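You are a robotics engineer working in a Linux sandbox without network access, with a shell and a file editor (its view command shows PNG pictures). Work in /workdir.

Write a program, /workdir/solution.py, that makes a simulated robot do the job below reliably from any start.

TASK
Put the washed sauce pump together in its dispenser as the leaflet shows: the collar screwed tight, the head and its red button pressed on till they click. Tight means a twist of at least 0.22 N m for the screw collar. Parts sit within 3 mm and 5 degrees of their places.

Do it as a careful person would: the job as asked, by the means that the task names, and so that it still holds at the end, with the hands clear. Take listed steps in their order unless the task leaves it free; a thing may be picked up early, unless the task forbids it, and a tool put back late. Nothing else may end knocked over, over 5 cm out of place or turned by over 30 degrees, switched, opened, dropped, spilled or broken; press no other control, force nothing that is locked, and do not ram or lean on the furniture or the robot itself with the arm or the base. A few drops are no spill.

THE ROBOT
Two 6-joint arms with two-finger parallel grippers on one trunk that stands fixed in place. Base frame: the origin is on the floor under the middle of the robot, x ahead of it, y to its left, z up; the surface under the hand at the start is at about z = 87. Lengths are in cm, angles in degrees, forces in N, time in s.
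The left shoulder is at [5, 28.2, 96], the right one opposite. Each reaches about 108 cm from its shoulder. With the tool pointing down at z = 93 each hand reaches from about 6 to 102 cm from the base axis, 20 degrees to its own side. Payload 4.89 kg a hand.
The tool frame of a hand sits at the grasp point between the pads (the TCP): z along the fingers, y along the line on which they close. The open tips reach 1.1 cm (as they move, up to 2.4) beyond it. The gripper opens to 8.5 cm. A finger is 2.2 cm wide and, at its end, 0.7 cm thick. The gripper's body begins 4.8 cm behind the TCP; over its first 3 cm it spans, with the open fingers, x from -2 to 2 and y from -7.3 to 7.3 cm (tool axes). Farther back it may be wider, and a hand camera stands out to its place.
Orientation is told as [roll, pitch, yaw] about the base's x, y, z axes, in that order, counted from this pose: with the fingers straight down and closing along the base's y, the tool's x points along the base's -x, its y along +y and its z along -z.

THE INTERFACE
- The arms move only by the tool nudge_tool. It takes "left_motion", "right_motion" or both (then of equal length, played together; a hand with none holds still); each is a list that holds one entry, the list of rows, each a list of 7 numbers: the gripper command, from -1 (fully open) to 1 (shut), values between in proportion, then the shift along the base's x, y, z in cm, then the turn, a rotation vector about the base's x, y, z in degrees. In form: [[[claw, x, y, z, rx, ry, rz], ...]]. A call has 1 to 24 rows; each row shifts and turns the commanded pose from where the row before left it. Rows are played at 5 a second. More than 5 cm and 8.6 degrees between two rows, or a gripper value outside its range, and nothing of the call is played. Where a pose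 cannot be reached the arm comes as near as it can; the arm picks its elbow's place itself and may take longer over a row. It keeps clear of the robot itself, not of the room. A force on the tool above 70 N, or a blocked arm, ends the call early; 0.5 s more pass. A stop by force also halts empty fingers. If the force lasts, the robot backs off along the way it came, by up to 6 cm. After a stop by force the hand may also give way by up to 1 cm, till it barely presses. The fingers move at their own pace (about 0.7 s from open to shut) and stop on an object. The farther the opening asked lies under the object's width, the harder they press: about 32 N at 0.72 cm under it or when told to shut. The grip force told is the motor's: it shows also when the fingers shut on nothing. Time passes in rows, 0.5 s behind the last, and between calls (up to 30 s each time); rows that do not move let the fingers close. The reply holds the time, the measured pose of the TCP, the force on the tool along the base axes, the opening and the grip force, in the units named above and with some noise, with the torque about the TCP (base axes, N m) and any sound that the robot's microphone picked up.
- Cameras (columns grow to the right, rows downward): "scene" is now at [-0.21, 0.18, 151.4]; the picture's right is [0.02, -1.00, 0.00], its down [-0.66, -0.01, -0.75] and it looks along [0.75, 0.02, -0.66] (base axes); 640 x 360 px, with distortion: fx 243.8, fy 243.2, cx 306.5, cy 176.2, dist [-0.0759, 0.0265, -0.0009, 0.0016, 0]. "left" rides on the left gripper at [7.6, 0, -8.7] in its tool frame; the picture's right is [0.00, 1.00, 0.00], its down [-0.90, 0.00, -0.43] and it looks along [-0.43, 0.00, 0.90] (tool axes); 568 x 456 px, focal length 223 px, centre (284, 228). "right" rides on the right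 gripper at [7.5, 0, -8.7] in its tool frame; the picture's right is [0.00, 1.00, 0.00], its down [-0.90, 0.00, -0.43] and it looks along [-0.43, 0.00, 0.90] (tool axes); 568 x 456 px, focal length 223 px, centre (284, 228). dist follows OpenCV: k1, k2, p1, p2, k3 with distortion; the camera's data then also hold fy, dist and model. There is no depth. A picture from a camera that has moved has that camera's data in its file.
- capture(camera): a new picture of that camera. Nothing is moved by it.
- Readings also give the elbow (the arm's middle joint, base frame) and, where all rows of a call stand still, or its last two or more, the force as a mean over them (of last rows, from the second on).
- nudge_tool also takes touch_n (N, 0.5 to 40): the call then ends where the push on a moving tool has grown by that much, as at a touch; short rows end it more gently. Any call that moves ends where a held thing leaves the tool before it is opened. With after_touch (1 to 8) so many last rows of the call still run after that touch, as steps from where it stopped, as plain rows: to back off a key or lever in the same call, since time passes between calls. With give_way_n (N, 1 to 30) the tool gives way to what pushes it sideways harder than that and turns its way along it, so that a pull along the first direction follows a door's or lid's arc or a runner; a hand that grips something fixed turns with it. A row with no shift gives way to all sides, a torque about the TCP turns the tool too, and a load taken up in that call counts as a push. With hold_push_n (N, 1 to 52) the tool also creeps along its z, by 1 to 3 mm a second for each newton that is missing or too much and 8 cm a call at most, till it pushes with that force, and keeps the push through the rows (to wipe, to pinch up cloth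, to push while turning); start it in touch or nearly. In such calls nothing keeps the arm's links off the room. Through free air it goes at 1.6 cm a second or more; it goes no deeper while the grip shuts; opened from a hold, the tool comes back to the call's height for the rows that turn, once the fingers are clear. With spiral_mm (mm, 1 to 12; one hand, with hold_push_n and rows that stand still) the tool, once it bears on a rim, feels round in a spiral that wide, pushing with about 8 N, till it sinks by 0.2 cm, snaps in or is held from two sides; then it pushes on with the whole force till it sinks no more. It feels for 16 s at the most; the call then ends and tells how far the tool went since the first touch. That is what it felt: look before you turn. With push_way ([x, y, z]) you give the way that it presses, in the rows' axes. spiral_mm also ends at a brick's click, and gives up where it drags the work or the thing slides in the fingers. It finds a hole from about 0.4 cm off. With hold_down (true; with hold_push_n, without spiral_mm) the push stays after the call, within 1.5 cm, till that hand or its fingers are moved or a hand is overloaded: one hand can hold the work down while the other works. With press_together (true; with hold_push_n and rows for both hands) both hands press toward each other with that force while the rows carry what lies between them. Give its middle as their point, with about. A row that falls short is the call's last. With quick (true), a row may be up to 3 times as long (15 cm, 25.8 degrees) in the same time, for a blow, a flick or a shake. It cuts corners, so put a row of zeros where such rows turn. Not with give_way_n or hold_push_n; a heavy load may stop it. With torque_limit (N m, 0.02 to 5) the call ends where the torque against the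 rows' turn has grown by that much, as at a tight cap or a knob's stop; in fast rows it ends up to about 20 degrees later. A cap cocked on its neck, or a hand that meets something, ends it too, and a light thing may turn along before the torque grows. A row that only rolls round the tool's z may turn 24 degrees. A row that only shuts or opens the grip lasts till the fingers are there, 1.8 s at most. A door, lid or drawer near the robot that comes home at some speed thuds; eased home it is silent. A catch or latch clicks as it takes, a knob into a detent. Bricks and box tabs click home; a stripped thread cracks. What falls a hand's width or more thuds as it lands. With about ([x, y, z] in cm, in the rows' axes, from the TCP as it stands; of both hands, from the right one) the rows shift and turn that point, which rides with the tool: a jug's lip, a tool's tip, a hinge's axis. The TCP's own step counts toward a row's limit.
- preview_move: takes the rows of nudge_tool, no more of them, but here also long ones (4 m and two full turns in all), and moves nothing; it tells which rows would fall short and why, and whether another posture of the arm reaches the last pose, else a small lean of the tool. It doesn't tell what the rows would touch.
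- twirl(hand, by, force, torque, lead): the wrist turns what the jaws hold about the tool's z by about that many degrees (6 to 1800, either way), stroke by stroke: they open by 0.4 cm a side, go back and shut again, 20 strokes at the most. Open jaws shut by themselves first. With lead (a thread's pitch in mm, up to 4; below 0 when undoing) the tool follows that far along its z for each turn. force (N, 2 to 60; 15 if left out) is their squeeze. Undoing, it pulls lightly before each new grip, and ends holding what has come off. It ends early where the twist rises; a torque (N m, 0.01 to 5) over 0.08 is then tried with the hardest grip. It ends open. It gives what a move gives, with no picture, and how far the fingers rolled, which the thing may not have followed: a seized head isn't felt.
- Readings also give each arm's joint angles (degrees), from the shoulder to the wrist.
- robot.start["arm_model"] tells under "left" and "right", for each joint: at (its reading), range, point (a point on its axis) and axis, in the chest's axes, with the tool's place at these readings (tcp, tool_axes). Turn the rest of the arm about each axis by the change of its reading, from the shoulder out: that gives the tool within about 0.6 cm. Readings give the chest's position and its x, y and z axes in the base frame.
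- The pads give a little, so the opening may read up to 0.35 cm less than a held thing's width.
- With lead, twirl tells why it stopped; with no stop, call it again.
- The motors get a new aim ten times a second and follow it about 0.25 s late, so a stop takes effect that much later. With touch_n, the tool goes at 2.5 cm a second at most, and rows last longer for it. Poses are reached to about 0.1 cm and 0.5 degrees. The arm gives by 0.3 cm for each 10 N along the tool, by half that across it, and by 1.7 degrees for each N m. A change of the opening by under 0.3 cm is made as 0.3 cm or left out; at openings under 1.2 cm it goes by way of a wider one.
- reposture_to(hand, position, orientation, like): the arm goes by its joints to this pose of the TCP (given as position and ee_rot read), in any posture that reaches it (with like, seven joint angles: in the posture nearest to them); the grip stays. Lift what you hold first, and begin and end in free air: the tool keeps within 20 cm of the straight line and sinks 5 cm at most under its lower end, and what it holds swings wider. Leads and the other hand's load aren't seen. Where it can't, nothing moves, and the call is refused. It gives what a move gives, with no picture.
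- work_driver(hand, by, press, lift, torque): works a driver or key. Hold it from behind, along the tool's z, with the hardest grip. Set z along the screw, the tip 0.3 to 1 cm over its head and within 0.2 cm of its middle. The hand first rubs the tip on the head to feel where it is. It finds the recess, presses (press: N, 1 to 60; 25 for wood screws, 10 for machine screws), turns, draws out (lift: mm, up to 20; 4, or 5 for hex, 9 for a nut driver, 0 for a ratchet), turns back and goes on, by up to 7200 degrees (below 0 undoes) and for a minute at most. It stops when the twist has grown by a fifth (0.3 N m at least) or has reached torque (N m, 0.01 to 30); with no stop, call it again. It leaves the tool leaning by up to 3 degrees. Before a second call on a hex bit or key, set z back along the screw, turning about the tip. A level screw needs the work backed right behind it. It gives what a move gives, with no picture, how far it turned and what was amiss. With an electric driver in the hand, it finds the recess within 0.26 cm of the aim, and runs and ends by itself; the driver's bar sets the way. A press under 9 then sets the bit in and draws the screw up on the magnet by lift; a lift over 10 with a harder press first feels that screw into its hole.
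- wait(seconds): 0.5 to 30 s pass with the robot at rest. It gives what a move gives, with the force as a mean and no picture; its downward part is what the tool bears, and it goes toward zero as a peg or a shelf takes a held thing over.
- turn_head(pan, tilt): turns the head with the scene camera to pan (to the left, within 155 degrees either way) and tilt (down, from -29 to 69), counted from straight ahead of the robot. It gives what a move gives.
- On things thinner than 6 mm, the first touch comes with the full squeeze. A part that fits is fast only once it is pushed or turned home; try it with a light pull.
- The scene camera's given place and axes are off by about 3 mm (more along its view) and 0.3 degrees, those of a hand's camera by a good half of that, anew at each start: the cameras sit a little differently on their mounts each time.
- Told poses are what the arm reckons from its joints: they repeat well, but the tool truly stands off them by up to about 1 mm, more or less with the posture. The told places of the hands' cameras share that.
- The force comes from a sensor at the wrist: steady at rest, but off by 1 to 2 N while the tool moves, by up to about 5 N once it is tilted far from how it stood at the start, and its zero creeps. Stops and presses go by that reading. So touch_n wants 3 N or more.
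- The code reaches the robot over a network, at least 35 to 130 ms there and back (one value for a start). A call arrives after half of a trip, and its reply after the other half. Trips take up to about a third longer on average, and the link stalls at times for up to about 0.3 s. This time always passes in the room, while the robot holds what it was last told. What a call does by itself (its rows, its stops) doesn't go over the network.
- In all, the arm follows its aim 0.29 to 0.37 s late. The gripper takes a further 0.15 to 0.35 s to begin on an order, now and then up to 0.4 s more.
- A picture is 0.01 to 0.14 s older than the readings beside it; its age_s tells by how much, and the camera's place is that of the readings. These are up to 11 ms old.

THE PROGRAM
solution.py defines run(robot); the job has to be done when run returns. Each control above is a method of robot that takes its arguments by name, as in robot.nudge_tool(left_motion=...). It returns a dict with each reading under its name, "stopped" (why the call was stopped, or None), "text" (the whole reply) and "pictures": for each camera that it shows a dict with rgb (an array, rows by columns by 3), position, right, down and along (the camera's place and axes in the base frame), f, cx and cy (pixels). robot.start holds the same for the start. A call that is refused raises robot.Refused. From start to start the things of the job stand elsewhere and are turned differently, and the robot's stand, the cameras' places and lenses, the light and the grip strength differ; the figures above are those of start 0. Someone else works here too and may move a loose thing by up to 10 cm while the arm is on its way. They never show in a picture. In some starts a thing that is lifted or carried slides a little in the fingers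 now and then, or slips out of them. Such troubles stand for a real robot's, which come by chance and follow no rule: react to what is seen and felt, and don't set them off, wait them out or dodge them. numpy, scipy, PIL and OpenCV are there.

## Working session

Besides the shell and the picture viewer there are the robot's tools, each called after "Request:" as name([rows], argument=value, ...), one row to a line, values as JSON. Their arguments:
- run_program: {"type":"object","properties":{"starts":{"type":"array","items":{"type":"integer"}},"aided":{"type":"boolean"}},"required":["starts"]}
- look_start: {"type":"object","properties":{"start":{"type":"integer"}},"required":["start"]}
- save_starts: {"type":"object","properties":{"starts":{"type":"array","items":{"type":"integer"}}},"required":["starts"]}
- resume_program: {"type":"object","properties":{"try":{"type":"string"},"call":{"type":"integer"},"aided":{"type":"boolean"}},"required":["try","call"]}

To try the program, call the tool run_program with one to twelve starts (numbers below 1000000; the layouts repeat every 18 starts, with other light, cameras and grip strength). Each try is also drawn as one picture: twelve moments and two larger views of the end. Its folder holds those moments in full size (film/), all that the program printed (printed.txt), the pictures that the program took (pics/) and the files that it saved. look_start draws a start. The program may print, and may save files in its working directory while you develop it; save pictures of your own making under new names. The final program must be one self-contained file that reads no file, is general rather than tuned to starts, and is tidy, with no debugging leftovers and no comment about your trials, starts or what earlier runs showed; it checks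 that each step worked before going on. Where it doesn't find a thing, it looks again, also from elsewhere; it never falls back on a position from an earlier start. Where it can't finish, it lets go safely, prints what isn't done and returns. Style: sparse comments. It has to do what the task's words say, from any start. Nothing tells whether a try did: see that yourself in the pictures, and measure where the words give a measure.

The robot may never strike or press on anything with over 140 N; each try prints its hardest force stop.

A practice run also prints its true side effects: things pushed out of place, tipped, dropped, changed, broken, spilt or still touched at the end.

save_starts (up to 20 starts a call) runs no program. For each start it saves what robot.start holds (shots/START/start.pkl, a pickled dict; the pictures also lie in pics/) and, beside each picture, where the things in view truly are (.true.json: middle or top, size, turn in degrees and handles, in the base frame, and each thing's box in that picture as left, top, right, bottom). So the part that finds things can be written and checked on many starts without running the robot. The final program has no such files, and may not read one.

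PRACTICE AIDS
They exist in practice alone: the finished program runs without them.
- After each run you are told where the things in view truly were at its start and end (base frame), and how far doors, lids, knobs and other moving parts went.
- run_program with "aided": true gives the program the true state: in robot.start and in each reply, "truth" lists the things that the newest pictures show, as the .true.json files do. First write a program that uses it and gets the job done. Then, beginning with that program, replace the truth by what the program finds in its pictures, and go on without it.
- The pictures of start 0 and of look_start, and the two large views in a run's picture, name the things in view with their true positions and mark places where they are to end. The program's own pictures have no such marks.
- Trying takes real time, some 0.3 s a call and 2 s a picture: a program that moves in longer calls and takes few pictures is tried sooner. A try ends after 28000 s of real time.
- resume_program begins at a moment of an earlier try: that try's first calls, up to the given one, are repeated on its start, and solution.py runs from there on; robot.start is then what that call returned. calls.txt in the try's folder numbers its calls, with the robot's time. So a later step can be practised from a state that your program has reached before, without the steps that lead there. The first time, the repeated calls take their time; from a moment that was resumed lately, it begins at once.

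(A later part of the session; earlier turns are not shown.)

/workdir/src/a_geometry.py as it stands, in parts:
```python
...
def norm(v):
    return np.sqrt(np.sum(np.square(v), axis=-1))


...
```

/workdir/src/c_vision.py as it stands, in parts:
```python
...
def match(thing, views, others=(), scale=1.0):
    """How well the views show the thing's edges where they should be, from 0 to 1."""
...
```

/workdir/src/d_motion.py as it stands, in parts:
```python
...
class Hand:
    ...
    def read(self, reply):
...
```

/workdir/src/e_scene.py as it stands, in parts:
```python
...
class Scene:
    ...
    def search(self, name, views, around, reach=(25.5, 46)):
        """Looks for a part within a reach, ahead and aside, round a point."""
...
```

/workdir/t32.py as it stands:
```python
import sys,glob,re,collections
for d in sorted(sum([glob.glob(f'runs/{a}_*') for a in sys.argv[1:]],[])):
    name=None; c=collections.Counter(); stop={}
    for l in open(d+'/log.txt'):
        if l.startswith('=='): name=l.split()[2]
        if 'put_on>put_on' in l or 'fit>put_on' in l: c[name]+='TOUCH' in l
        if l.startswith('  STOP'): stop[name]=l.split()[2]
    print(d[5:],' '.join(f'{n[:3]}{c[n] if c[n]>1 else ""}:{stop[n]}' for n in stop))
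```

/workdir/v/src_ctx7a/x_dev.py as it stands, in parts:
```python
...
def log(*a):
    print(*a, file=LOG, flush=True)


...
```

```bash
cd /workdir; sed -n '/== fit spring/,/search spring/p' runs/035_start234/log.txt | grep -v 'go>park' | cut -c1-190 | tail -22; echo; sed -n '/== fit bush/,/== fit collar/p' runs/035_start231/log.txt | grep -v 'circle>go\|go>park\|put_on' | cut -c1-170; python3 t32.py 035; ls runs/035_start234/film | head -20
```

```text
      122 t360 fit>set_down l [49.95  4.18 90.05] [  0.  -7. -30.] w 2.03 F [0.6 0.3 1.2] Tz 0.0  
      123 t362 let_go>grip l [49.95  4.18 90.05] [  0.  -7. -30.] w 2.96 F [ 0.7 -0.3  0. ] Tz 0.01  
      124 t364 set_down>let_go l [49.41  4.4  94.51] [  0.  -7. -30.] w 2.96 F [ 0.7 -0.1 -0.3] Tz 0.0  
  plan spring left cost 4.50 final True lean 30/60 open 4.10 hold [ 0.01 -1.82  5.2 ]
      125 t382 circle>go l [49.11  4.55 97.86] [  -0.    0. -142.] w 8.47 F [ 0.6 -0.6 -0.5] Tz 0.01  
      127 t387 circle>go l [49.07  4.77 97.85] [  0.  -0. -28.] w 8.47 F [ 0.3 -0.7 -0.1] Tz 0.01  
      129 t391 circle>go l [49.09  4.56 98.07] [ 0.  0. 88.] w 8.47 F [ 0.4 -0.8 -0.6] Tz 0.01  
  track spring True [48.78  4.89 87.92] 0.26 
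  plan spring left cost 4.45 final True lean 29/60 open 4.10 hold [ 0.25 -1.8   5.2 ]
      131 t410 close_in>go l [44.41  7.44 93.73] [ -0. -29. -29.] w 4.08 F [1.2 0.  0.3] Tz -0.02  
      133 t414 fit>pick_up l [46.24  6.43 89.81] [ -0. -29. -29.] w 4.08 F [1.6 0.5 0.1] Tz -0.04  
      134 t416 pick_up>grip l [46.25  6.43 89.82] [  0. -29. -30.] w 2.07 F [1.4 0.8 0.4] Tz -0.04  
      135 t418 fit>pick_up l [46.23  6.42 93.82] [  0. -28. -30.] w 2.07 F [1.2 0.1 0. ] Tz -0.03  
      136 t421 line_up>go l [ 48.97   6.38 108.59] [-13. -23. -18.] w 1.6 F [1.6 0.2 0.1] Tz -0.04 stopped in row 14 (left hand): the held thing left the tool; the commanded pose is now the 
  TROUBLE it slipped out of the fingers
  RECOVER spring  136
      137 t423 let_go>grip l [ 48.97   6.38 108.58] [-13. -24. -18.] w 2.53 F [1.4 0.7 0.2] Tz -0.07  ['heard: thud, thud']
      138 t425 recover>let_go l [ 47.66   7.86 112.59] [-13. -24. -18.] w 2.53 F [ 1.5  0.4 -0.4] Tz -0.08  
      139 t429 circle>go l [ 48.96   6.38 111.04] [ 0.  0. 89.] w 8.47 F [ 0.2 -1.  -0.1] Tz 0.02  
      141 t434 circle>go l [ 48.94   6.37 111.05] [ -0.   0. -26.] w 8.47 F [ 0.1 -1.  -0.3] Tz 0.01  
      143 t439 circle>go l [ 48.97   6.35 111.06] [  -0.   -0. -141.] w 8.47 F [ 0.4 -0.7 -0.2] Tz 0.0  
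  search spring [ 48.97   6.38 111.  ] False None None 

== fit bush call 212
  plan bush right cost 0.44 final True lean 0/0 open 5.20 hold [0.  0.  3.3]
  track bush True [54.73 -9.78 88.7 ] 0.63 
  plan bush right cost 0.43 final True lean 0/0 open 5.20 hold [0.  0.  3.3]
      219 t587 close_in>go r [54.7  -9.82 95.56] [-0.  0. 91.] w 5.19 F [-0.1  0.1  0.2] Tz 0.0  
      221 t591 fit>pick_up r [54.73 -9.8  91.13] [ 0. -0. 91.] w 5.19 F [0.1 0.4 0.4] Tz 0.02  
      222 t593 pick_up>grip r [54.73 -9.8  91.13] [ 0. -0. 91.] w 2.42 F [0.1 0.5 0.7] Tz 0.01  
  TROUBLE the fingers did not close on it
  RECOVER bush  222
      223 t595 let_go>grip r [54.73 -9.8  91.13] [ 0. -0. 91.] w 3.31 F [0.2 0.6 0.5] Tz 0.02  
      224 t597 recover>let_go r [54.68 -9.79 95.59] [ 0. -0. 91.] w 3.31 F [ 0.4  0.1 -0.1] Tz -0.03  
  plan bush right cost 0.84 final True lean 0/0 open 5.20 hold [0.   0.   3.56]
  track bush False None None 
  TROUBLE it is no longer where it was seen
  RECOVER bush  230
      231 t611 let_go>grip r [ 54.76 -12.86  98.64] [ -0.   0. -98.] w 8.5 F [0.3 0.  0.2] Tz 0.0  
      232 t613 recover>let_go r [ 54.77 -12.85 103.18] [ -0.   0. -98.] w 8.5 F [0.3 0.3 0.2] Tz -0.03  
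  search bush [ 54.73  -9.78 111.  ] True [ 50.52 -13.16  88.7 ] 0.71 
  track bush True [ 50.43 -13.18  88.7 ] 0.61 
  plan bush right cost 0.08 final True lean 0/0 open 5.20 hold [0.  0.  3.3]
  track bush True [ 50.4  -13.17  88.7 ] 0.6 
  plan bush right cost 0.08 final True lean 0/0 open 5.20 hold [0.  0.  3.3]
      251 t653 close_in>go r [ 50.45 -13.17  95.71] [-0. -0. -5.] w 5.23 F [0.1 0.2 0.4] Tz 0.0  
      253 t657 fit>pick_up r [ 50.48 -13.16  91.06] [-0. -0. -5.] w 5.23 F [0.3 0.4 1. ] Tz 0.01  
      254 t659 pick_up>grip r [ 50.48 -13.16  91.07] [-0. -0. -6.] w 3.16 F [0.2 0.1 0.6] Tz 0.0  
      255 t661 fit>pick_up r [ 50.45 -13.17  95.04] [-0. -0. -6.] w 3.16 F [ 0.2  0.  -0.1] Tz -0.01  
      256 t667 line_up>go r [ 56.23  -0.59 112.94] [ 0.  0. 30.] w 3.16 F [0.  0.1 0.4] Tz -0.01  
      257 t668 line_up>go r [ 56.23  -0.59 112.93] [ 0.  0. 30.] w 3.16 F [ 0.  -0.1  0.3] Tz 0.0  
  load bush m 0.36>0.39 before  after  w 3.16 disp 0.67
  STOP bush 0.01
      264 t684 let_go>grip r [ 56.29  -0.47 103.32] [-0.  2. 30.] w 4.06 F [0.2 0.3 0.3] Tz 0.01  
      265 t686 fit>let_go r [ 56.39  -0.37 107.77] [-0.  2. 30.] w 4.06 F [ 0.4  0.5 -0.1] Tz -0.01  
  dispenser [56.22 -0.61 87.79] 
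  sits bush True [ 0.    0.01 -0.05] tilt 0.8 yaw -0.0 | 
== fit collar call 271
035_start231 gas:-0.08 bar:0.07 bal:0.65 spr:-0.24 plu:0.05 bus:0.01 col:0.07 rin:0.01 hea:0.90 but:0.14
035_start232 gas:-0.16 bar:-0.01 bal:0.68 spr:-0.20 plu:0.04 bus:-0.09 col:-0.01 rin:0.04 hea:0.81 but:0.13
035_start233 gas:-0.14 bar:-0.01 bal:0.66 spr:-0.18 plu:0.03 bus:-0.06 col:-0.02 rin:-0.00 hea:0.99 but:0.17
035_start234 gas:-0.12 bar:0.01 bal:0.72
035_start235 gas:-0.14 bar:-0.03 bal:0.65 spr:-0.17 plu:0.01 bus:-0.04 col:-0.02 rin:0.07 hea:1.11 but:0.14
035_start236 gas:-0.10 bar:0.03 bal:0.57 spr:-0.15 plu:0.05 bus:-0.17 col:0.03 rin:0.02 hea:0.98 but:0.15
035_start237 gas:-0.05 bar:0.03 bal:0.72 spr:-0.27 plu:0.07 bus:-0.16 col:0.01 rin:0.02 hea:0.98 but:0.17
035_start238 gas:-0.10 bar:-0.00 bal:0.65 spr:-0.22 plu:0.06 bus:-0.02 col:-0.01 rin:0.04 hea:0.97 but:0.14
035_start239 gas:-0.10 bar:-0.01 bal:0.46 spr:-0.16 plu:0.10 bus:-0.12 col:0.03 rin:0.05 hea:1.02 but:0.11
035_start240 gas:-0.15 bar:0.01 bal:0.66 spr:-0.11 plu:0.04 bus:-0.23 col:-0.06 rin:0.06 hea:0.98 but:0.18
035_start241 gas:-0.18 bar:-0.03 bal:0.60 spr:-0.17 plu:0.02 bus:-0.07 col:0.01 rin:-0.10 hea:0.95 but:0.17
035_start242 gas:-0.13 bar:0.06 bal:0.78 spr:-0.12 plu:0.10 bus:0.01 col:0.01 rin:0.03 hea:0.93 but:0.15
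00_0s.png
01_46s.png
02_102s.png
03_157s.png
04_229s.png
05_295s.png
06_458s.png
07_574s.png
08_800s.png
09_1106s.png
10_1227s.png
11_1406s.png
```

View /workdir/runs/035_start234/film.png

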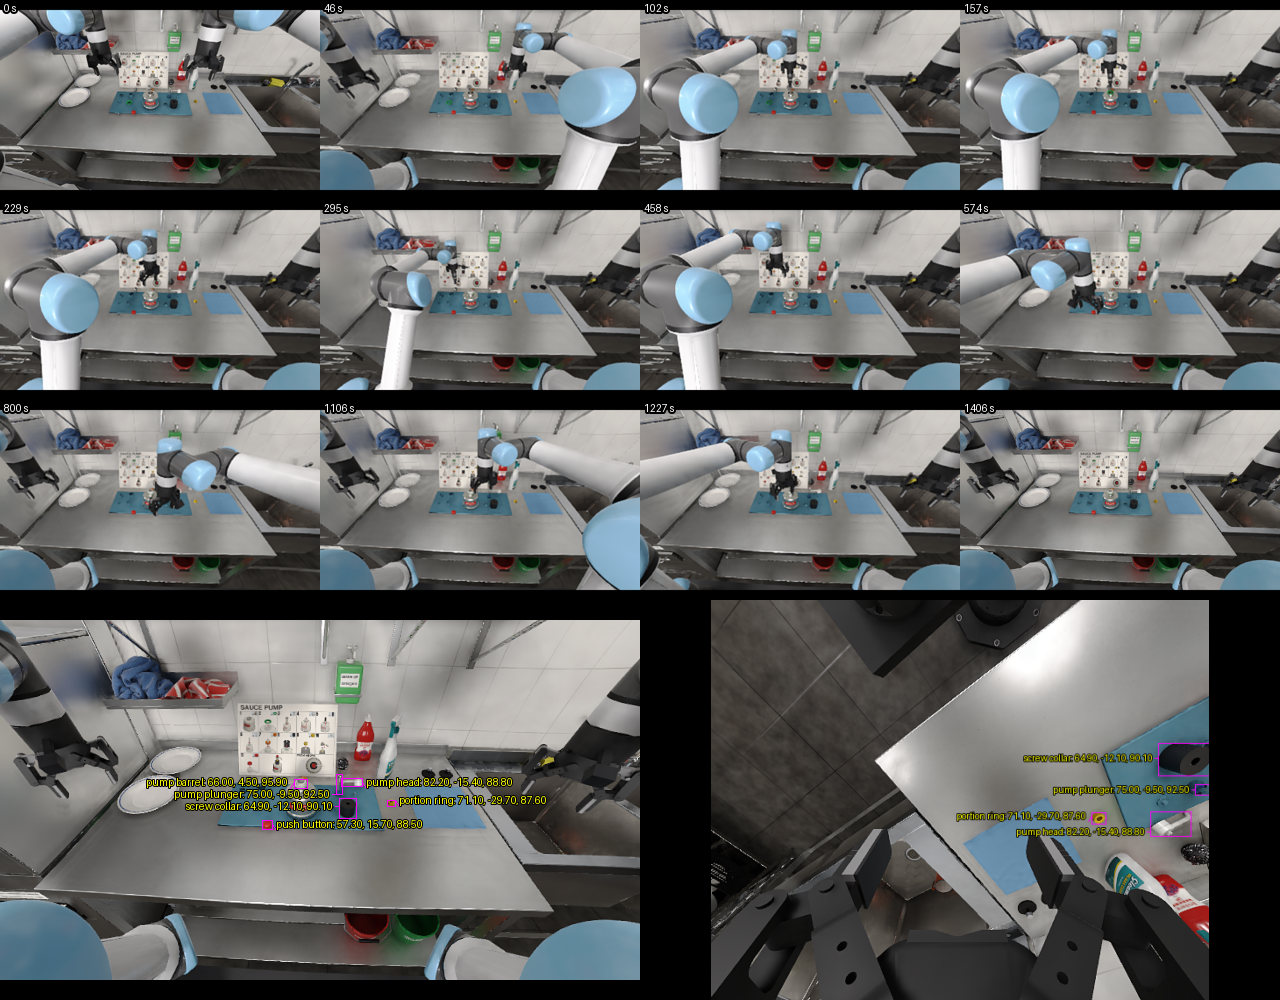

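```bash
cd /workdir; cat > t35.py <<'E'
import sys,glob,re,numpy as np
for d in sorted(sum([glob.glob(f'runs/{a}_*') for a in sys.argv[1:]],[])):
    try: L=open(d+'/log.txt').read().split('\n')
    except: continue
    for i,l in enumerate(L):
        if l.startswith('=='): name=l.split()[2]
        m=re.match(r'  dispenser \[(.*?)\]',l)
        if m: disp=np.array(m[1].split(),float)
        if 'TROUBLE it slipped' in l:
            k=L[i-1]; p=np.array(re.search(r'\[(.*?)\]',k)[1].split(),float)
            g=[x for x in L[:i] if 'pick_up>grip' in x][-1]; q=np.array(re.search(r'\[(.*?)\]',g)[1].split(),float)
            dt=int(re.search(r' t(\d+)',k)[1])-int(re.search(r' t(\d+)',g)[1])
            f=[x for x in L[i:] if x.startswith('  track '+name+' True') or x.startswith('  sits '+name+' True') or x.startswith('==')]
            f=f[0] if f else ''
            m=re.search(r'\[(.*?)\]',f); e=np.array(m[1].split(),float) if m and 'track' in f else None
            print(d[5:],name,k.split()[2],'dt',dt,'at',(p-disp).round(),'rise',round(p[2]-q[2]),'went',None if e is None else round(np.linalg.norm((e-p)[:2])),f[:12])
E
python3 t35.py 020 021 022 029 030 031 035
```

```text
020_start6 barrel fit>pick_up dt 1 at [ 9. 16. 15.] rise 4 went 0   track barr
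021_start12 bush line_up>go dt 4 at [ 3. -5. 25.] rise 22 went 4   track bush
022_start100 spring go>grip dt 6 at [-2.  9. 21.] rise 16 went 5   track spri
022_start100 bush go>grip dt 8 at [-0.  0. 25.] rise 22 went 19   track bush
022_start100 collar go>grip dt 5 at [ 9. -2. 20.] rise 16 went 1   track coll
022_start100 ring go>grip dt 8 at [ 0.  0. 25.] rise 22 went 8   track ring
022_start101 barrel go>grip dt 7 at [-0.  0. 25.] rise 14 went 7   track barr
022_start101 plunger go>grip dt 7 at [ 0.  0. 25.] rise 16 went None   sits plung
022_start101 bush go>grip dt 7 at [-3. -6. 24.] rise 21 went 5   track bush
022_start101 head go>grip dt 9 at [-5. -4. 25.] rise 22 went 23   track head
022_start102 barrel go>grip dt 6 at [-0.  0. 25.] rise 14 went 7   track barr
022_start102 spring go>grip dt 7 at [-0.  0. 21.] rise 16 went 23   track spri
022_start102 spring line_up>go dt 3 at [11. 19. 20.] rise 16 went None 
022_start103 gasket go>grip dt 5 at [ 0. 18. 14.] rise 11 went 1   track gask
022_start103 barrel go>grip dt 7 at [-0.  0. 26.] rise 14 went None   sits barre
022_start103 spring go>grip dt 8 at [-0.  0. 21.] rise 16 went None   sits sprin
022_start103 bush go>grip dt 7 at [-4. -4. 25.] rise 22 went 12   track bush
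022_start103 collar go>grip dt 5 at [  1. -11.  19.] rise 14 went 0   track coll
022_start103 ring go>grip dt 8 at [-0.  0. 25.] rise 23 went 11   track ring
022_start103 head go>grip dt 6 at [ 10. -25.  16.] rise 13 went 1   track head
022_start103 button go>grip dt 7 at [ 0.  0. 26.] rise 24 went None 
022_start104 gasket go>grip dt 6 at [ 1.  1. 16.] rise 13 went 3   track gask
022_start104 ring go>grip dt 8 at [ 0.  0. 25.] rise 23 went 7   track ring
022_start105 gasket go>grip dt 8 at [ 1.  1. 16.] rise 13 went None   sits gaske
022_start105 plunger go>grip dt 7 at [ 0.  0. 25.] rise 16 went 3   track plun
022_start105 bush go>grip dt 6 at [ -1. -10.  25.] rise 22 went 2   track bush
022_start105 ring go>grip dt 8 at [-4. -7. 24.] rise 22 went 4   track ring
022_start105 head go>grip dt 8 at [ -0. -17.  19.] rise 16 went 4   track head
022_start105 button go>grip dt 5 at [-8. 10. 20.] rise 17 went 0   track butt
029_start202 plunger line_up>go dt 6 at [ 3. -5. 25.] rise 16 went 5   track plun
030_start202 spring line_up>go dt 6 at [ 5. 19. 21.] rise 16 went 3   track spri
030_start202 collar line_up>go dt 6 at [ 6. -7. 29.] rise 24 went 7   track coll
030_start213 gasket line_up>go dt 4 at [ 1. 17. 14.] rise 11 went 1   track gask
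030_start220 head line_up>go dt 6 at [-5. -6. 24.] rise 21 went 8   track head
030_start221 bush line_up>go dt 5 at [-18.  -2.  25.] rise 23 went 10   track bush
030_start221 head line_up>go dt 5 at [  0. -16.  18.] rise 14 went 8   track head
031_start228 collar line_up>go dt 3 at [ 16. -17.   9.] rise 4 went 2   track coll
031_start230 head fit>pick_up dt 1 at [ 17. -24.   7.] rise 4 went 2   track head
035_start231 barrel fit>pick_up dt 1 at [ 9. 16. 15.] rise 4 went 0   track barr
035_start231 spring line_up>go dt 3 at [-9. 17. 11.] rise 9 went 2   track spri
035_start234 spring line_up>go dt 5 at [-17.   2.  21.] rise 19 went None == withdraw 
035_start239 bush set_down>go dt 4 at [10. -1. 16.] rise 14 went 2   track bush
035_start239 ring fit>pick_up dt 2 at [ -5. -25.   7.] rise 4 went 0   track ring
035_start239 ring line_up>go dt 6 at [ -7. -10.  21.] rise 19 went 3   track ring
035_start242 head line_up>go dt 4 at [ -5. -17.  23.] rise 20 went 14   track head
```

Request:
run_program(starts=[243,244,245,246,247,248,249,250,251,252,253,254])

```text
start 243: the program ran to its end; ended at 1011 s after 425 calls; force stops 0; side effects: none; picture: runs/036_start243/film.png
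truly, at the start (base frame, cm): neck gasket middle [56.5, 20.5, 88.7], turned -90.0 degrees; pump barrel middle [65.0, 20.5, 92.7], turned -90.0 degrees; valve ball middle [61.0, 29.7, 88.6], turned -9.0 degrees; return spring middle [69.7, 17.8, 90.0], turned 6.0 degrees; pump plunger middle [65.0, -9.5, 92.5], turned -90.0 degrees; guide bush middle [69.8, 2.0, 88.7], turned -91.0 degrees; portion ring middle [62.5, -29.2, 87.6], turned -136.0 degrees; screw collar middle [58.2, -16.1, 90.1], turned -161.0 degrees; pump head middle [47.9, -11.0, 89.3], turned 84.0 degrees; push button middle [48.9, 17.1, 88.5], turned 158.0 degrees; sanitiser spray trigger middle [76.8, -28.7, 109.5], turned to -0.0 degrees (shut 0.0, open 20.0); sauce dispenser middle [56.0, 4.5, 93.4], turned -90.0 degrees; sanitiser spray middle [80.0, -30.5, 100.5], turned -30.0 degrees; sauce pump parts board middle [59.0, 4.5, 88.6], turned -90.0 degrees; striped glass cloth middle [86.6, 44.8, 120.9], its own corners [[96.3, 48.2, 118.6], [91.8, 34.4, 119.2], [91.8, 35.2, 121.6], [73.7, 55.9, 122.2]], 25% lying open; sauce pump leaflet middle [84.5, 14.7, 100.3], turned -87.0 degrees
truly, at the end (base frame, cm): portion ring middle [56.0, 4.6, 102.9], turned -103.0 degrees; screw collar middle [56.0, 4.5, 100.0], turned -155.0 degrees; pump head middle [56.0, 2.0, 107.5], turned -89.0 degrees; push button middle [55.9, 4.6, 109.0], turned 138.0 degrees; dish cloth middle [61.0, -49.5, 87.1], its own corners [[49.1, -37.7, 87.4], [49.1, -61.4, 87.2], [72.9, -61.4, 87.1], [72.9, -37.6, 87.3]], 100% lying open; dinner plate middle [61.0, 65.5, 88.2], turned 180.0 degrees; sanitiser spray trigger middle [76.8, -28.7, 109.5], turned to -0.0 degrees (shut 0.0, open 20.0)
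truly, parts that move: sanitiser spray trigger turns from 0 (shut) to 20 (open) degrees: -0 at the start, -0 to -0 on the way, -0 at the end; detergent pump head slides from 0 (shut) to 18 (open) mm: -0 at the start, -0 to -0 on the way, -0 at the end
plunger: it slipped out of the fingers
  (call 148)
Done.

start 244: the program ran to its end; ended at 901 s after 376 calls; force stops 0; side effects: none; picture: runs/036_start244/film.png
truly, at the start (base frame, cm): neck gasket middle [66.5, 5.5, 88.7], turned -90.0 degrees; pump barrel middle [75.0, 5.5, 92.7], turned -90.0 degrees; valve ball middle [68.2, 11.6, 88.6], turned 104.0 degrees; return spring middle [61.7, 7.6, 90.0], turned 170.0 degrees; pump plunger middle [75.0, -24.5, 92.5], turned -90.0 degrees; guide bush middle [76.7, -2.9, 88.7], turned 59.0 degrees; portion ring middle [66.5, -36.7, 88.4], turned -90.0 degrees; screw collar middle [77.8, -11.1, 90.1], turned -129.0 degrees; pump head middle [79.3, -34.6, 89.3], turned -35.0 degrees; push button middle [60.5, -0.5, 88.5], turned -90.0 degrees; sauce dispenser middle [66.0, -10.5, 93.4], turned -90.0 degrees; sauce pump parts board middle [69.0, -10.5, 88.6], turned -90.0 degrees; sanitiser spray trigger middle [86.8, -43.7, 109.5], turned to -0.0 degrees (shut 0.0, open 20.0)
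truly, at the end (base frame, cm): pump barrel middle [66.0, -10.6, 95.9], turned -98.0 degrees; valve ball middle [66.0, -10.5, 92.2], turned 139.0 degrees; return spring middle [66.0, -10.5, 95.5], turned 159.0 degrees; pump plunger middle [66.0, -10.6, 102.5], turned -82.0 degrees; guide bush middle [66.0, -10.6, 100.9], turned -1.0 degrees; portion ring middle [66.0, -10.6, 102.9], turned -65.0 degrees; screw collar middle [66.0, -10.5, 100.0], turned -158.0 degrees; pump head middle [65.9, -13.3, 107.5], turned -91.0 degrees; push button middle [66.0, -10.6, 109.0], turned -43.0 degrees
truly, parts that move: sanitiser spray trigger turns from 0 (shut) to 20 (open) degrees: -0 at the start, -0 to -0 on the way, -0 at the end; detergent pump head slides from 0 (shut) to 18 (open) mm: -0 at the start, -0 to -0 on the way, -0 at the end
Done.

start 245: the program ran to its end; ended at 926 s after 406 calls; force stops 0; side effects: none; picture: runs/036_start245/film.png
truly, at the start (base frame, cm): neck gasket middle [61.5, 15.5, 88.7], turned -90.0 degrees; pump barrel middle [68.3, 12.5, 92.7], turned -32.0 degrees; valve ball middle [59.7, 30.7, 87.8], turned -53.0 degrees; return spring middle [55.8, 17.9, 90.0], turned -143.0 degrees; pump plunger middle [70.0, -14.5, 92.5], turned -90.0 degrees; guide bush middle [79.6, -17.1, 87.9], turned 10.0 degrees; portion ring middle [70.6, -34.0, 87.6], turned -32.0 degrees; screw collar middle [61.5, -19.3, 90.1], turned -90.0 degrees; pump head middle [74.9, -23.2, 89.2], turned -4.0 degrees; push button middle [54.1, 8.4, 88.5], turned 14.0 degrees; sanitiser spray trigger middle [81.8, -33.7, 109.5], turned to -0.0 degrees (shut 0.0, open 20.0); sauce dispenser middle [61.0, -0.5, 93.4], turned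 -90.0 degrees; sauce pump parts board middle [64.0, -0.5, 88.6], turned -90.0 degrees; sanitiser spray middle [85.0, -35.5, 100.5], turned -30.0 degrees
truly, at the end (base frame, cm): pump plunger middle [60.9, -0.6, 102.5], turned -50.0 degrees; portion ring middle [61.0, -0.6, 102.9], turned 6.0 degrees; screw collar middle [61.0, -0.6, 100.0], turned -104.0 degrees; pump head middle [60.9, -3.3, 107.5], turned -90.0 degrees; push button middle [60.9, -0.6, 109.0], turned 10.0 degrees; dish cloth middle [66.0, -54.5, 87.1], its own corners [[54.1, -42.7, 87.4], [54.1, -66.4, 87.2], [77.9, -66.4, 87.1], [77.9, -42.6, 87.3]], 100% lying open; dinner plate middle [66.0, 60.5, 88.2], turned 180.0 degrees
truly, parts that move: sanitiser spray trigger turns from 0 (shut) to 20 (open) degrees: -0 at the start, -0 to -0 on the way, -0 at the end
collar: it is no longer where it was seen
  (call 196)
Done.

start 246: the program ran to its end; ended at 867 s after 381 calls; force stops 0; side effects: none; picture: runs/036_start246/film.png
truly, at the start (base frame, cm): neck gasket middle [56.5, 20.5, 88.7], turned -90.0 degrees; pump barrel middle [65.0, 20.5, 92.7], turned -90.0 degrees; valve ball middle [69.5, 26.0, 88.6], turned -163.0 degrees; return spring middle [62.3, 29.5, 90.0], turned -164.0 degrees; pump plunger middle [65.0, -9.5, 92.5], turned -90.0 degrees; guide bush middle [67.7, -4.5, 88.7], turned 23.0 degrees; portion ring middle [63.3, -29.8, 87.6], turned 45.0 degrees; screw collar middle [72.0, -12.1, 89.9], turned -173.0 degrees; pump head middle [47.1, -10.2, 89.3], turned 126.0 degrees; push button middle [66.7, 14.0, 88.5], turned -132.0 degrees; sauce dispenser middle [56.0, 4.5, 93.4], turned -90.0 degrees; sauce pump parts board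 middle [59.0, 4.5, 88.6], turned -90.0 degrees; sanitiser spray trigger middle [76.8, -28.7, 109.5], turned to -0.0 degrees (shut 0.0, open 20.0); sauce pump leaflet middle [84.7, 15.1, 100.3], turned -84.0 degrees; striped glass cloth middle [86.6, 44.8, 120.9], its own corners [[96.3, 48.2, 118.6], [91.8, 34.4, 119.2], [91.8, 35.2, 121.6], [73.7, 55.9, 122.2]], 25% lying open
truly, at the end (base frame, cm): pump plunger middle [55.9, 4.5, 102.5], turned -65.0 degrees; portion ring middle [55.9, 4.5, 102.9], turned 76.0 degrees; screw collar middle [55.9, 4.5, 100.0], turned -138.0 degrees; pump head middle [55.9, 1.8, 107.5], turned -90.0 degrees; push button middle [55.9, 4.5, 109.0], turned -148.0 degrees; dish cloth middle [61.0, -49.5, 87.1], its own corners [[49.1, -37.7, 87.4], [49.1, -61.4, 87.2], [72.9, -61.4, 87.1], [72.9, -37.6, 87.3]], 100% lying open; dinner plate middle [61.0, 65.5, 88.2], turned 180.0 degrees; sanitiser spray trigger middle [76.8, -28.7, 109.5], turned to -0.0 degrees (shut 0.0, open 20.0)
truly, parts that move: sanitiser spray trigger turns from 0 (shut) to 20 (open) degrees: -0 at the start, -0 to -0 on the way, -0 at the end
Done.

start 247: the program ran to its end; ended at 990 s after 425 calls; force stops 0; side effects: none; picture: runs/036_start247/film.png
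truly, at the start (base frame, cm): neck gasket middle [66.5, 25.5, 88.7], turned -90.0 degrees; pump barrel middle [75.0, 25.5, 92.7], turned -90.0 degrees; return spring middle [79.3, 36.1, 90.0], turned -47.0 degrees; pump plunger middle [75.0, -4.5, 92.5], turned -90.0 degrees; guide bush middle [80.0, -1.6, 88.7], turned -99.0 degrees; portion ring middle [74.6, -28.4, 87.6], turned -16.0 degrees; screw collar middle [66.8, -1.5, 90.1], turned -19.0 degrees; pump head middle [83.4, -12.5, 88.5], turned 75.0 degrees; push button middle [60.5, 19.5, 88.5], turned -90.0 degrees; sauce dispenser middle [66.0, 9.5, 93.4], turned -90.0 degrees; sauce pump parts board middle [69.0, 9.5, 88.6], turned -90.0 degrees
truly, at the end (base frame, cm): portion ring middle [66.0, 9.5, 102.9], turned 47.0 degrees; screw collar middle [66.0, 9.5, 100.0], turned -70.0 degrees; pump head middle [66.0, 6.8, 107.5], turned -90.0 degrees; push button middle [65.9, 9.5, 109.0], turned -72.0 degrees
truly, parts that move: sanitiser spray trigger turns from 0 (shut) to 20 (open) degrees: -0 at the start, -0 to -0 on the way, -0 at the end; detergent pump head slides from 0 (shut) to 18 (open) mm: -0 at the start, -0 to -0 on the way, -0 at the end
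ring: the fingers did not close on it
  (call 271)
ring: it is no longer where it was seen
  (call 281)
Done.

start 248: the program ran to its end; ended at 892 s after 382 calls; force stops 0; side effects: none; picture: runs/036_start248/film.png
truly, at the start (base frame, cm): neck gasket middle [56.5, 15.5, 88.7], turned -90.0 degrees; pump barrel middle [65.9, 3.1, 92.7], turned 83.0 degrees; valve ball middle [47.4, 19.8, 88.6], turned 163.0 degrees; return spring middle [61.4, 21.6, 90.0], turned -147.0 degrees; pump plunger middle [65.0, -14.5, 92.5], turned -90.0 degrees; guide bush middle [73.9, -7.2, 87.9], turned -15.0 degrees; portion ring middle [62.2, -34.2, 87.6], turned 139.0 degrees; screw collar middle [57.4, -17.7, 90.1], turned -173.0 degrees; pump head middle [75.3, -24.5, 88.8], turned 9.0 degrees; push button middle [53.8, 9.1, 88.5], turned 44.0 degrees; sanitiser spray trigger middle [76.8, -33.7, 109.5], turned to -0.0 degrees (shut 0.0, open 20.0); sauce dispenser middle [56.0, -0.5, 93.4], turned -90.0 degrees; striped glass cloth middle [86.6, 39.8, 120.9], its own corners [[96.3, 43.2, 118.6], [91.8, 29.4, 119.2], [91.8, 30.2, 121.6], [73.7, 50.9, 122.2]], 25% lying open; sauce pump parts board middle [59.0, -0.5, 88.6], turned -90.0 degrees; sauce pump leaflet middle [87.3, 9.6, 100.3], turned -91.0 degrees; sanitiser spray middle [80.0, -35.5, 100.5], turned -30.0 degrees
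truly, at the end (base frame, cm): portion ring middle [56.1, -0.5, 102.9], turned 170.0 degrees; screw collar middle [56.0, -0.5, 100.0], turned -163.0 degrees; pump head middle [56.1, -3.2, 107.5], turned -89.0 degrees; push button middle [56.0, -0.5, 109.0], turned 70.0 degrees; dish cloth middle [61.0, -54.5, 87.1], its own corners [[49.1, -42.7, 87.4], [49.1, -66.4, 87.2], [72.9, -66.4, 87.1], [72.9, -42.6, 87.3]], 100% lying open; dinner plate middle [61.0, 60.5, 88.2], turned 180.0 degrees; sanitiser spray trigger middle [76.8, -33.7, 109.5], turned to -0.0 degrees (shut 0.0, open 20.0)
truly, parts that move: sanitiser spray trigger turns from 0 (shut) to 20 (open) degrees: -0 at the start, -0 to -0 on the way, -0 at the end; detergent pump head slides from 0 (shut) to 18 (open) mm: -0 at the start, -0 to -0 on the way, -0 at the end
Done.

start 249: the program ran to its end; ended at 943 s after 402 calls; force stops 0; side effects: none; picture: runs/036_start249/film.png
truly, at the start (base frame, cm): neck gasket middle [56.5, 15.5, 88.7], turned -90.0 degrees; pump barrel middle [65.0, 15.5, 92.7], turned -90.0 degrees; valve ball middle [69.7, 24.4, 88.6], turned 146.0 degrees; return spring middle [43.7, 16.0, 88.0], turned 90.0 degrees; pump plunger middle [65.0, -14.5, 92.5], turned -90.0 degrees; guide bush middle [54.6, -9.7, 88.7], turned -100.0 degrees; portion ring middle [67.8, -33.1, 87.6], turned -77.0 degrees; screw collar middle [56.5, -19.3, 90.1], turned -90.0 degrees; pump head middle [66.6, -23.9, 89.3], turned 23.0 degrees; push button middle [48.4, 9.8, 88.5], turned -107.0 degrees; sanitiser spray trigger middle [76.8, -33.7, 109.5], turned to -0.0 degrees (shut 0.0, open 20.0); sauce dispenser middle [56.0, -0.5, 93.4], turned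 -90.0 degrees; sanitiser spray middle [80.0, -35.5, 100.5], turned -30.0 degrees; sauce pump parts board middle [59.0, -0.5, 88.6], turned -90.0 degrees
truly, at the end (base frame, cm): pump plunger middle [56.0, -0.5, 102.5], turned -30.0 degrees; portion ring middle [56.0, -0.5, 102.9], turned -56.0 degrees; screw collar middle [56.1, -0.4, 100.0], turned -87.0 degrees; pump head middle [56.0, -3.1, 107.5], turned -90.0 degrees; push button middle [56.0, -0.5, 109.0], turned -118.0 degrees; dish cloth middle [61.0, -54.5, 87.1], its own corners [[49.1, -42.7, 87.4], [49.1, -66.4, 87.2], [72.9, -66.4, 87.1], [72.9, -42.6, 87.3]], 100% lying open; dinner plate middle [61.0, 60.5, 88.2], turned 180.0 degrees; sanitiser spray trigger middle [76.8, -33.7, 109.5], turned to -0.0 degrees (shut 0.0, open 20.0)
truly, parts that move: sanitiser spray trigger turns from 0 (shut) to 20 (open) degrees: -0 at the start, -0 to -0 on the way, -0 at the end
collar: it is no longer where it was seen
  (call 194)
Done.

start 250: the program ran to its end; ended at 958 s after 403 calls; force stops 0; side effects: none; picture: runs/036_start250/film.png
truly, at the start (base frame, cm): neck gasket middle [66.5, 10.5, 88.7], turned -90.0 degrees; pump barrel middle [75.0, 10.5, 92.7], turned -90.0 degrees; valve ball middle [71.1, 20.5, 88.6], turned 142.0 degrees; return spring middle [60.6, 15.4, 90.0], turned 13.0 degrees; pump plunger middle [75.0, -19.5, 92.5], turned -90.0 degrees; guide bush middle [79.8, 0.4, 88.7], turned 33.0 degrees; portion ring middle [76.2, -37.3, 87.6], turned 14.0 degrees; screw collar middle [66.9, -20.9, 90.1], turned 44.0 degrees; pump head middle [76.7, -27.9, 89.3], turned 28.0 degrees; push button middle [57.6, 5.2, 88.5], turned 165.0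 degrees; sanitiser spray trigger middle [86.8, -38.7, 109.5], turned to -0.0 degrees (shut 0.0, open 20.0); sauce dispenser middle [66.0, -5.5, 93.4], turned -90.0 degrees; sauce pump parts board middle [69.0, -5.5, 88.6], turned -90.0 degrees; sanitiser spray middle [90.0, -40.5, 100.5], turned -30.0 degrees
truly, at the end (base frame, cm): portion ring middle [66.0, -5.5, 102.9], turned 97.0 degrees; screw collar middle [66.1, -5.5, 100.0], turned 40.0 degrees; pump head middle [66.0, -8.2, 107.5], turned -90.0 degrees; push button middle [66.0, -5.5, 109.0], turned 164.0 degrees
truly, parts that move: sanitiser spray trigger turns from 0 (shut) to 20 (open) degrees: -0 at the start, -0 to -0 on the way, -0 at the end; detergent pump head slides from 0 (shut) to 18 (open) mm: -0 at the start, -0 to -0 on the way, -0 at the end
Done.

start 251: the program ran to its end; ended at 873 s after 383 calls; force stops 0; side effects: none; picture: runs/036_start251/film.png
truly, at the start (base frame, cm): neck gasket middle [61.5, 15.5, 88.7], turned -90.0 degrees; pump barrel middle [69.9, 12.0, 92.7], turned -123.0 degrees; valve ball middle [68.9, 20.1, 88.6], turned 99.0 degrees; return spring middle [52.5, 26.7, 90.0], turned -121.0 degrees; pump plunger middle [70.0, -14.5, 92.5], turned -90.0 degrees; guide bush middle [61.5, -11.5, 88.8], turned -90.0 degrees; portion ring middle [70.3, -29.3, 88.4], turned -48.0 degrees; screw collar middle [71.9, -2.4, 90.1], turned -100.0 degrees; pump head middle [53.0, -15.8, 89.3], turned -87.0 degrees; push button middle [58.2, 9.6, 88.5], turned -174.0 degrees; sanitiser spray trigger middle [81.8, -33.7, 109.5], turned to -0.0 degrees (shut 0.0, open 20.0); sauce dispenser middle [61.0, -0.5, 93.4], turned -90.0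 degrees; sauce pump parts board middle [64.0, -0.5, 88.6], turned -90.0 degrees; striped glass cloth middle [91.6, 39.8, 120.9], its own corners [[101.2, 43.3, 118.6], [96.8, 29.4, 119.2], [96.7, 30.2, 121.6], [78.7, 50.9, 122.2]], 25% lying open; sanitiser spray middle [85.0, -35.5, 100.5], turned -30.0 degrees; dish cloth middle [66.0, -54.5, 87.1], its own corners [[54.1, -42.7, 87.4], [54.1, -66.4, 87.2], [78.0, -66.4, 87.1], [78.0, -42.6, 87.3]], 100% lying open
truly, at the end (base frame, cm): portion ring middle [61.1, -0.4, 102.9], turned -18.0 degrees; screw collar middle [61.1, -0.4, 100.0], turned -97.0 degrees; pump head middle [61.0, -3.1, 107.5], turned -90.0 degrees; push button middle [61.0, -0.4, 109.0], turned -156.0 degrees; dish cloth middle [66.0, -54.5, 87.1], its own corners [[54.1, -42.7, 87.4], [54.1, -66.4, 87.2], [78.0, -66.4, 87.1], [78.0, -42.6, 87.3]], 100% lying open; dinner plate middle [66.0, 60.5, 88.2], turned -180.0 degrees
truly, parts that move: sanitiser spray trigger turns from 0 (shut) to 20 (open) degrees: -0 at the start, -0 to -0 on the way, -0 at the end; detergent pump head slides from 0 (shut) to 18 (open) mm: -0 at the start, -0 to -0 on the way, -0 at the end
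Done.

start 252: the program ran to its end; ended at 1038 s after 417 calls; force stops 0; side effects: none; picture: runs/036_start252/film.png
truly, at the start (base frame, cm): neck gasket middle [66.5, 20.5, 88.7], turned -90.0 degrees; pump barrel middle [75.9, 5.9, 92.7], turned 170.0 degrees; valve ball middle [55.6, 25.8, 87.8], turned 91.0 degrees; return spring middle [83.3, 18.2, 88.0], turned 93.0 degrees; pump plunger middle [75.0, -9.5, 92.5], turned -90.0 degrees; guide bush middle [83.4, 4.6, 87.9], turned 83.0 degrees; portion ring middle [71.1, -29.7, 87.6], turned -162.0 degrees; screw collar middle [64.9, -12.1, 90.1], turned 171.0 degrees; pump head middle [82.2, -15.4, 88.8], turned 86.0 degrees; push button middle [57.3, 15.7, 88.5], turned -125.0 degrees; sauce dispenser middle [66.0, 4.5, 93.4], turned -90.0 degrees; sanitiser spray trigger middle [86.8, -28.7, 109.5], turned to -0.0 degrees (shut 0.0, open 20.0); sauce pump parts board middle [69.0, 4.5, 88.6], turned -90.0 degrees; dish cloth middle [71.0, -49.5, 87.1], its own corners [[59.1, -37.7, 87.4], [59.1, -61.4, 87.2], [82.9, -61.4, 87.1], [82.9, -37.6, 87.3]], 100% lying open; sanitiser spray middle [90.0, -30.5, 100.5], turned -30.0 degrees
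truly, at the end (base frame, cm): pump plunger middle [66.0, 4.5, 102.5], turned -75.0 degrees; portion ring middle [66.0, 4.5, 102.9], turned -138.0 degrees; screw collar middle [66.0, 4.5, 100.0], turned 166.0 degrees; pump head middle [65.9, 1.8, 107.5], turned -90.0 degrees; push button middle [65.9, 4.5, 109.0], turned -119.0 degrees
truly, parts that move: sanitiser spray trigger turns from 0 (shut) to 20 (open) degrees: -0 at the start, -0 to -0 on the way, -0 at the end; detergent pump head slides from 0 (shut) to 18 (open) mm: -0 at the start, -0 to -0 on the way, -0 at the end
Done.

start 253: the program ran to its end; ended at 1029 s after 430 calls; force stops 0; side effects: none; picture: runs/036_start253/film.png
truly, at the start (base frame, cm): neck gasket middle [56.5, 15.5, 88.7], turned -90.0 degrees; pump barrel middle [65.0, 15.5, 92.7], turned -90.0 degrees; valve ball middle [50.3, 14.0, 88.6], turned -155.0 degrees; return spring middle [73.4, 22.9, 88.0], turned 89.0 degrees; pump plunger middle [65.0, -14.5, 92.5], turned -90.0 degrees; guide bush middle [70.4, -9.9, 88.7], turned -169.0 degrees; portion ring middle [74.5, -27.1, 87.6], turned -102.0 degrees; screw collar middle [56.5, -19.3, 90.1], turned -90.0 degrees; pump head middle [65.0, -23.7, 89.7], turned -90.0 degrees; push button middle [46.3, 1.6, 88.2], turned 103.0 degrees; sauce dispenser middle [56.0, -0.5, 93.4], turned -90.0 degrees; sauce pump parts board middle [59.0, -0.5, 88.6], turned -90.0 degrees; striped glass cloth middle [86.6, 39.8, 120.9], its own corners [[96.3, 43.2, 118.6], [91.8, 29.4, 119.2], [91.8, 30.2, 121.6], [73.7, 50.9, 122.2]], 25% lying open; sanitiser spray trigger middle [76.8, -33.7, 109.5], turned to -0.0 degrees (shut 0.0, open 20.0);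 sauce pump leaflet middle [85.9, 6.8, 100.3], turned -90.0 degrees
truly, at the end (base frame, cm): pump plunger middle [56.0, -0.5, 102.5], turned -74.0 degrees; portion ring middle [56.0, -0.4, 102.9], turned -62.0 degrees; screw collar middle [56.0, -0.5, 100.0], turned -84.0 degrees; pump head middle [56.0, -3.1, 107.5], turned -90.0 degrees; push button middle [55.9, -0.5, 109.0], turned 112.0 degrees; dish cloth middle [61.0, -54.5, 87.1], its own corners [[49.1, -42.7, 87.4], [49.1, -66.4, 87.2], [72.9, -66.4, 87.1], [72.9, -42.6, 87.3]], 100% lying open; dinner plate middle [61.0, 60.5, 88.2], turned 180.0 degrees; sanitiser spray trigger middle [76.8, -33.7, 109.5], turned to -0.0 degrees (shut 0.0, open 20.0)
truly, parts that move: sanitiser spray trigger turns from 0 (shut) to 20 (open) degrees: -0 at the start, -0 to -0 on the way, -0 at the end
ring: the fingers did not close on it
  (call 276)
ring: it is no longer where it was seen
  (call 286)
Done.

start 254: the program ran to its end; ended at 967 s after 420 calls; force stops 0; side effects: none; picture: runs/036_start254/film.png
truly, at the start (base frame, cm): neck gasket middle [56.5, 5.5, 88.7], turned -90.0 degrees; pump barrel middle [65.0, 5.5, 92.7], turned -90.0 degrees; valve ball middle [69.7, 15.5, 88.6], turned -134.0 degrees; return spring middle [51.8, 14.0, 90.0], turned -131.0 degrees; pump plunger middle [65.0, -24.5, 92.5], turned -90.0 degrees; guide bush middle [68.5, -13.3, 88.7], turned 129.0 degrees; portion ring middle [72.4, -37.0, 87.6], turned 149.0 degrees; screw collar middle [58.1, -27.6, 90.1], turned -13.0 degrees; pump head middle [65.0, -33.7, 89.7], turned -90.0 degrees; push button middle [71.5, 0.2, 88.3], turned -21.0 degrees; sanitiser spray trigger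 middle [76.8, -43.7, 109.5], turned to -0.0 degrees (shut 0.0, open 20.0); sauce dispenser middle [56.0, -10.5, 93.4], turned -90.0 degrees; sauce pump parts board middle [59.0, -10.5, 88.6], turned -90.0 degrees; striped glass cloth middle [86.6, 29.8, 120.9], its own corners [[96.2, 33.2, 118.6], [91.8, 19.4, 119.2], [91.8, 20.2, 121.6], [73.7, 40.9, 122.2]], 25% lying open
truly, at the end (base frame, cm): portion ring middle [56.0, -10.5, 102.9], turned 171.0 degrees; screw collar middle [56.0, -10.5, 100.0], turned -8.0 degrees; pump head middle [56.1, -13.2, 107.5], turned -88.0 degrees; push button middle [56.0, -10.6, 109.0], turned -50.0 degrees; dinner plate middle [61.0, 50.5, 88.2], turned 180.0 degrees; sanitiser spray trigger middle [76.8, -43.7, 109.5], turned to -0.0 degrees (shut 0.0, open 20.0); dish cloth middle [61.0, -64.5, 87.1], its own corners [[49.1, -52.7, 87.4], [49.1, -76.4, 87.2], [72.9, -76.4, 87.1], [72.9, -52.6, 87.3]], 100% lying open
truly, parts that move: sanitiser spray trigger turns from 0 (shut) to 20 (open) degrees: -0 at the start, -0 to -0 on the way, -0 at the end; detergent pump head slides from 0 (shut) to 18 (open) mm: -0 at the start, -0 to -0 on the way, -0 at the end
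bush: the fingers did not close on it
  (call 173)
bush: it is no longer where it was seen
  (call 181)
Done.
```

```bash
cd /workdir; ls; ls src; cat build.sh; cat dev.sh; wc -l src/*.py
```

```text
__pycache__
build.sh
cal.py
cal2.py
dev.sh
ds.py
e1.py
e2.py
e3.py
e4.py
ed.py
exp_common.py
hough.py
lg.py
lib0.py
lib1.py
mk_loads.py
mk_search.py
mk_sits.py
mk_steel.py
mont.py
pics
rect.py
res.py
runs
shots
sl.sh
solution.py
src
start0
t1.py
t10.py
t11.py
t12.py
t13.py
t14.py
t15.py
t16.py
t17.py
t18.py
t19.py
t19b.py
t2.py
t20.py
t21.py
t22.py
t23.py
t24.py
t25.py
t26.py
t27.py
t28.py
t29.py
t3.py
t30.py
t31.py
t32.py
t33.py
t34.py
t35.py
t4.py
t5.py
t6.py
t7.py
t8.py
t9.py
tab.py
tab2.py
tab3.py
tab4.py
tab5.py
v
vt.py
a_geometry.py
b_parts.py
c_vision.py
d_motion.py
e_scene.py
f_plan.py
g_job.py
x_cfg.py
x_collect.py
x_dev.py
x_fault.py
x_probe.py
x_res.py
x_room.py
x_truth.py
#!/bin/bash
cd /workdir/src; cat "$@" > ../solution.py; python3 -m py_compile ../solution.py
#!/bin/bash
cd /workdir; ./build.sh a_geometry.py b_parts.py c_vision.py d_motion.py e_scene.py f_plan.py g_job.py x_truth.py x_dev.py "$@"
   229 src/a_geometry.py
    50 src/b_parts.py
   284 src/c_vision.py
   169 src/d_motion.py
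   215 src/e_scene.py
   118 src/f_plan.py
   557 src/g_job.py
     7 src/x_cfg.py
    71 src/x_collect.py
   162 src/x_dev.py
    65 src/x_fault.py
    22 src/x_probe.py
    14 src/x_res.py
    20 src/x_room.py
    19 src/x_truth.py
  2002 total
```

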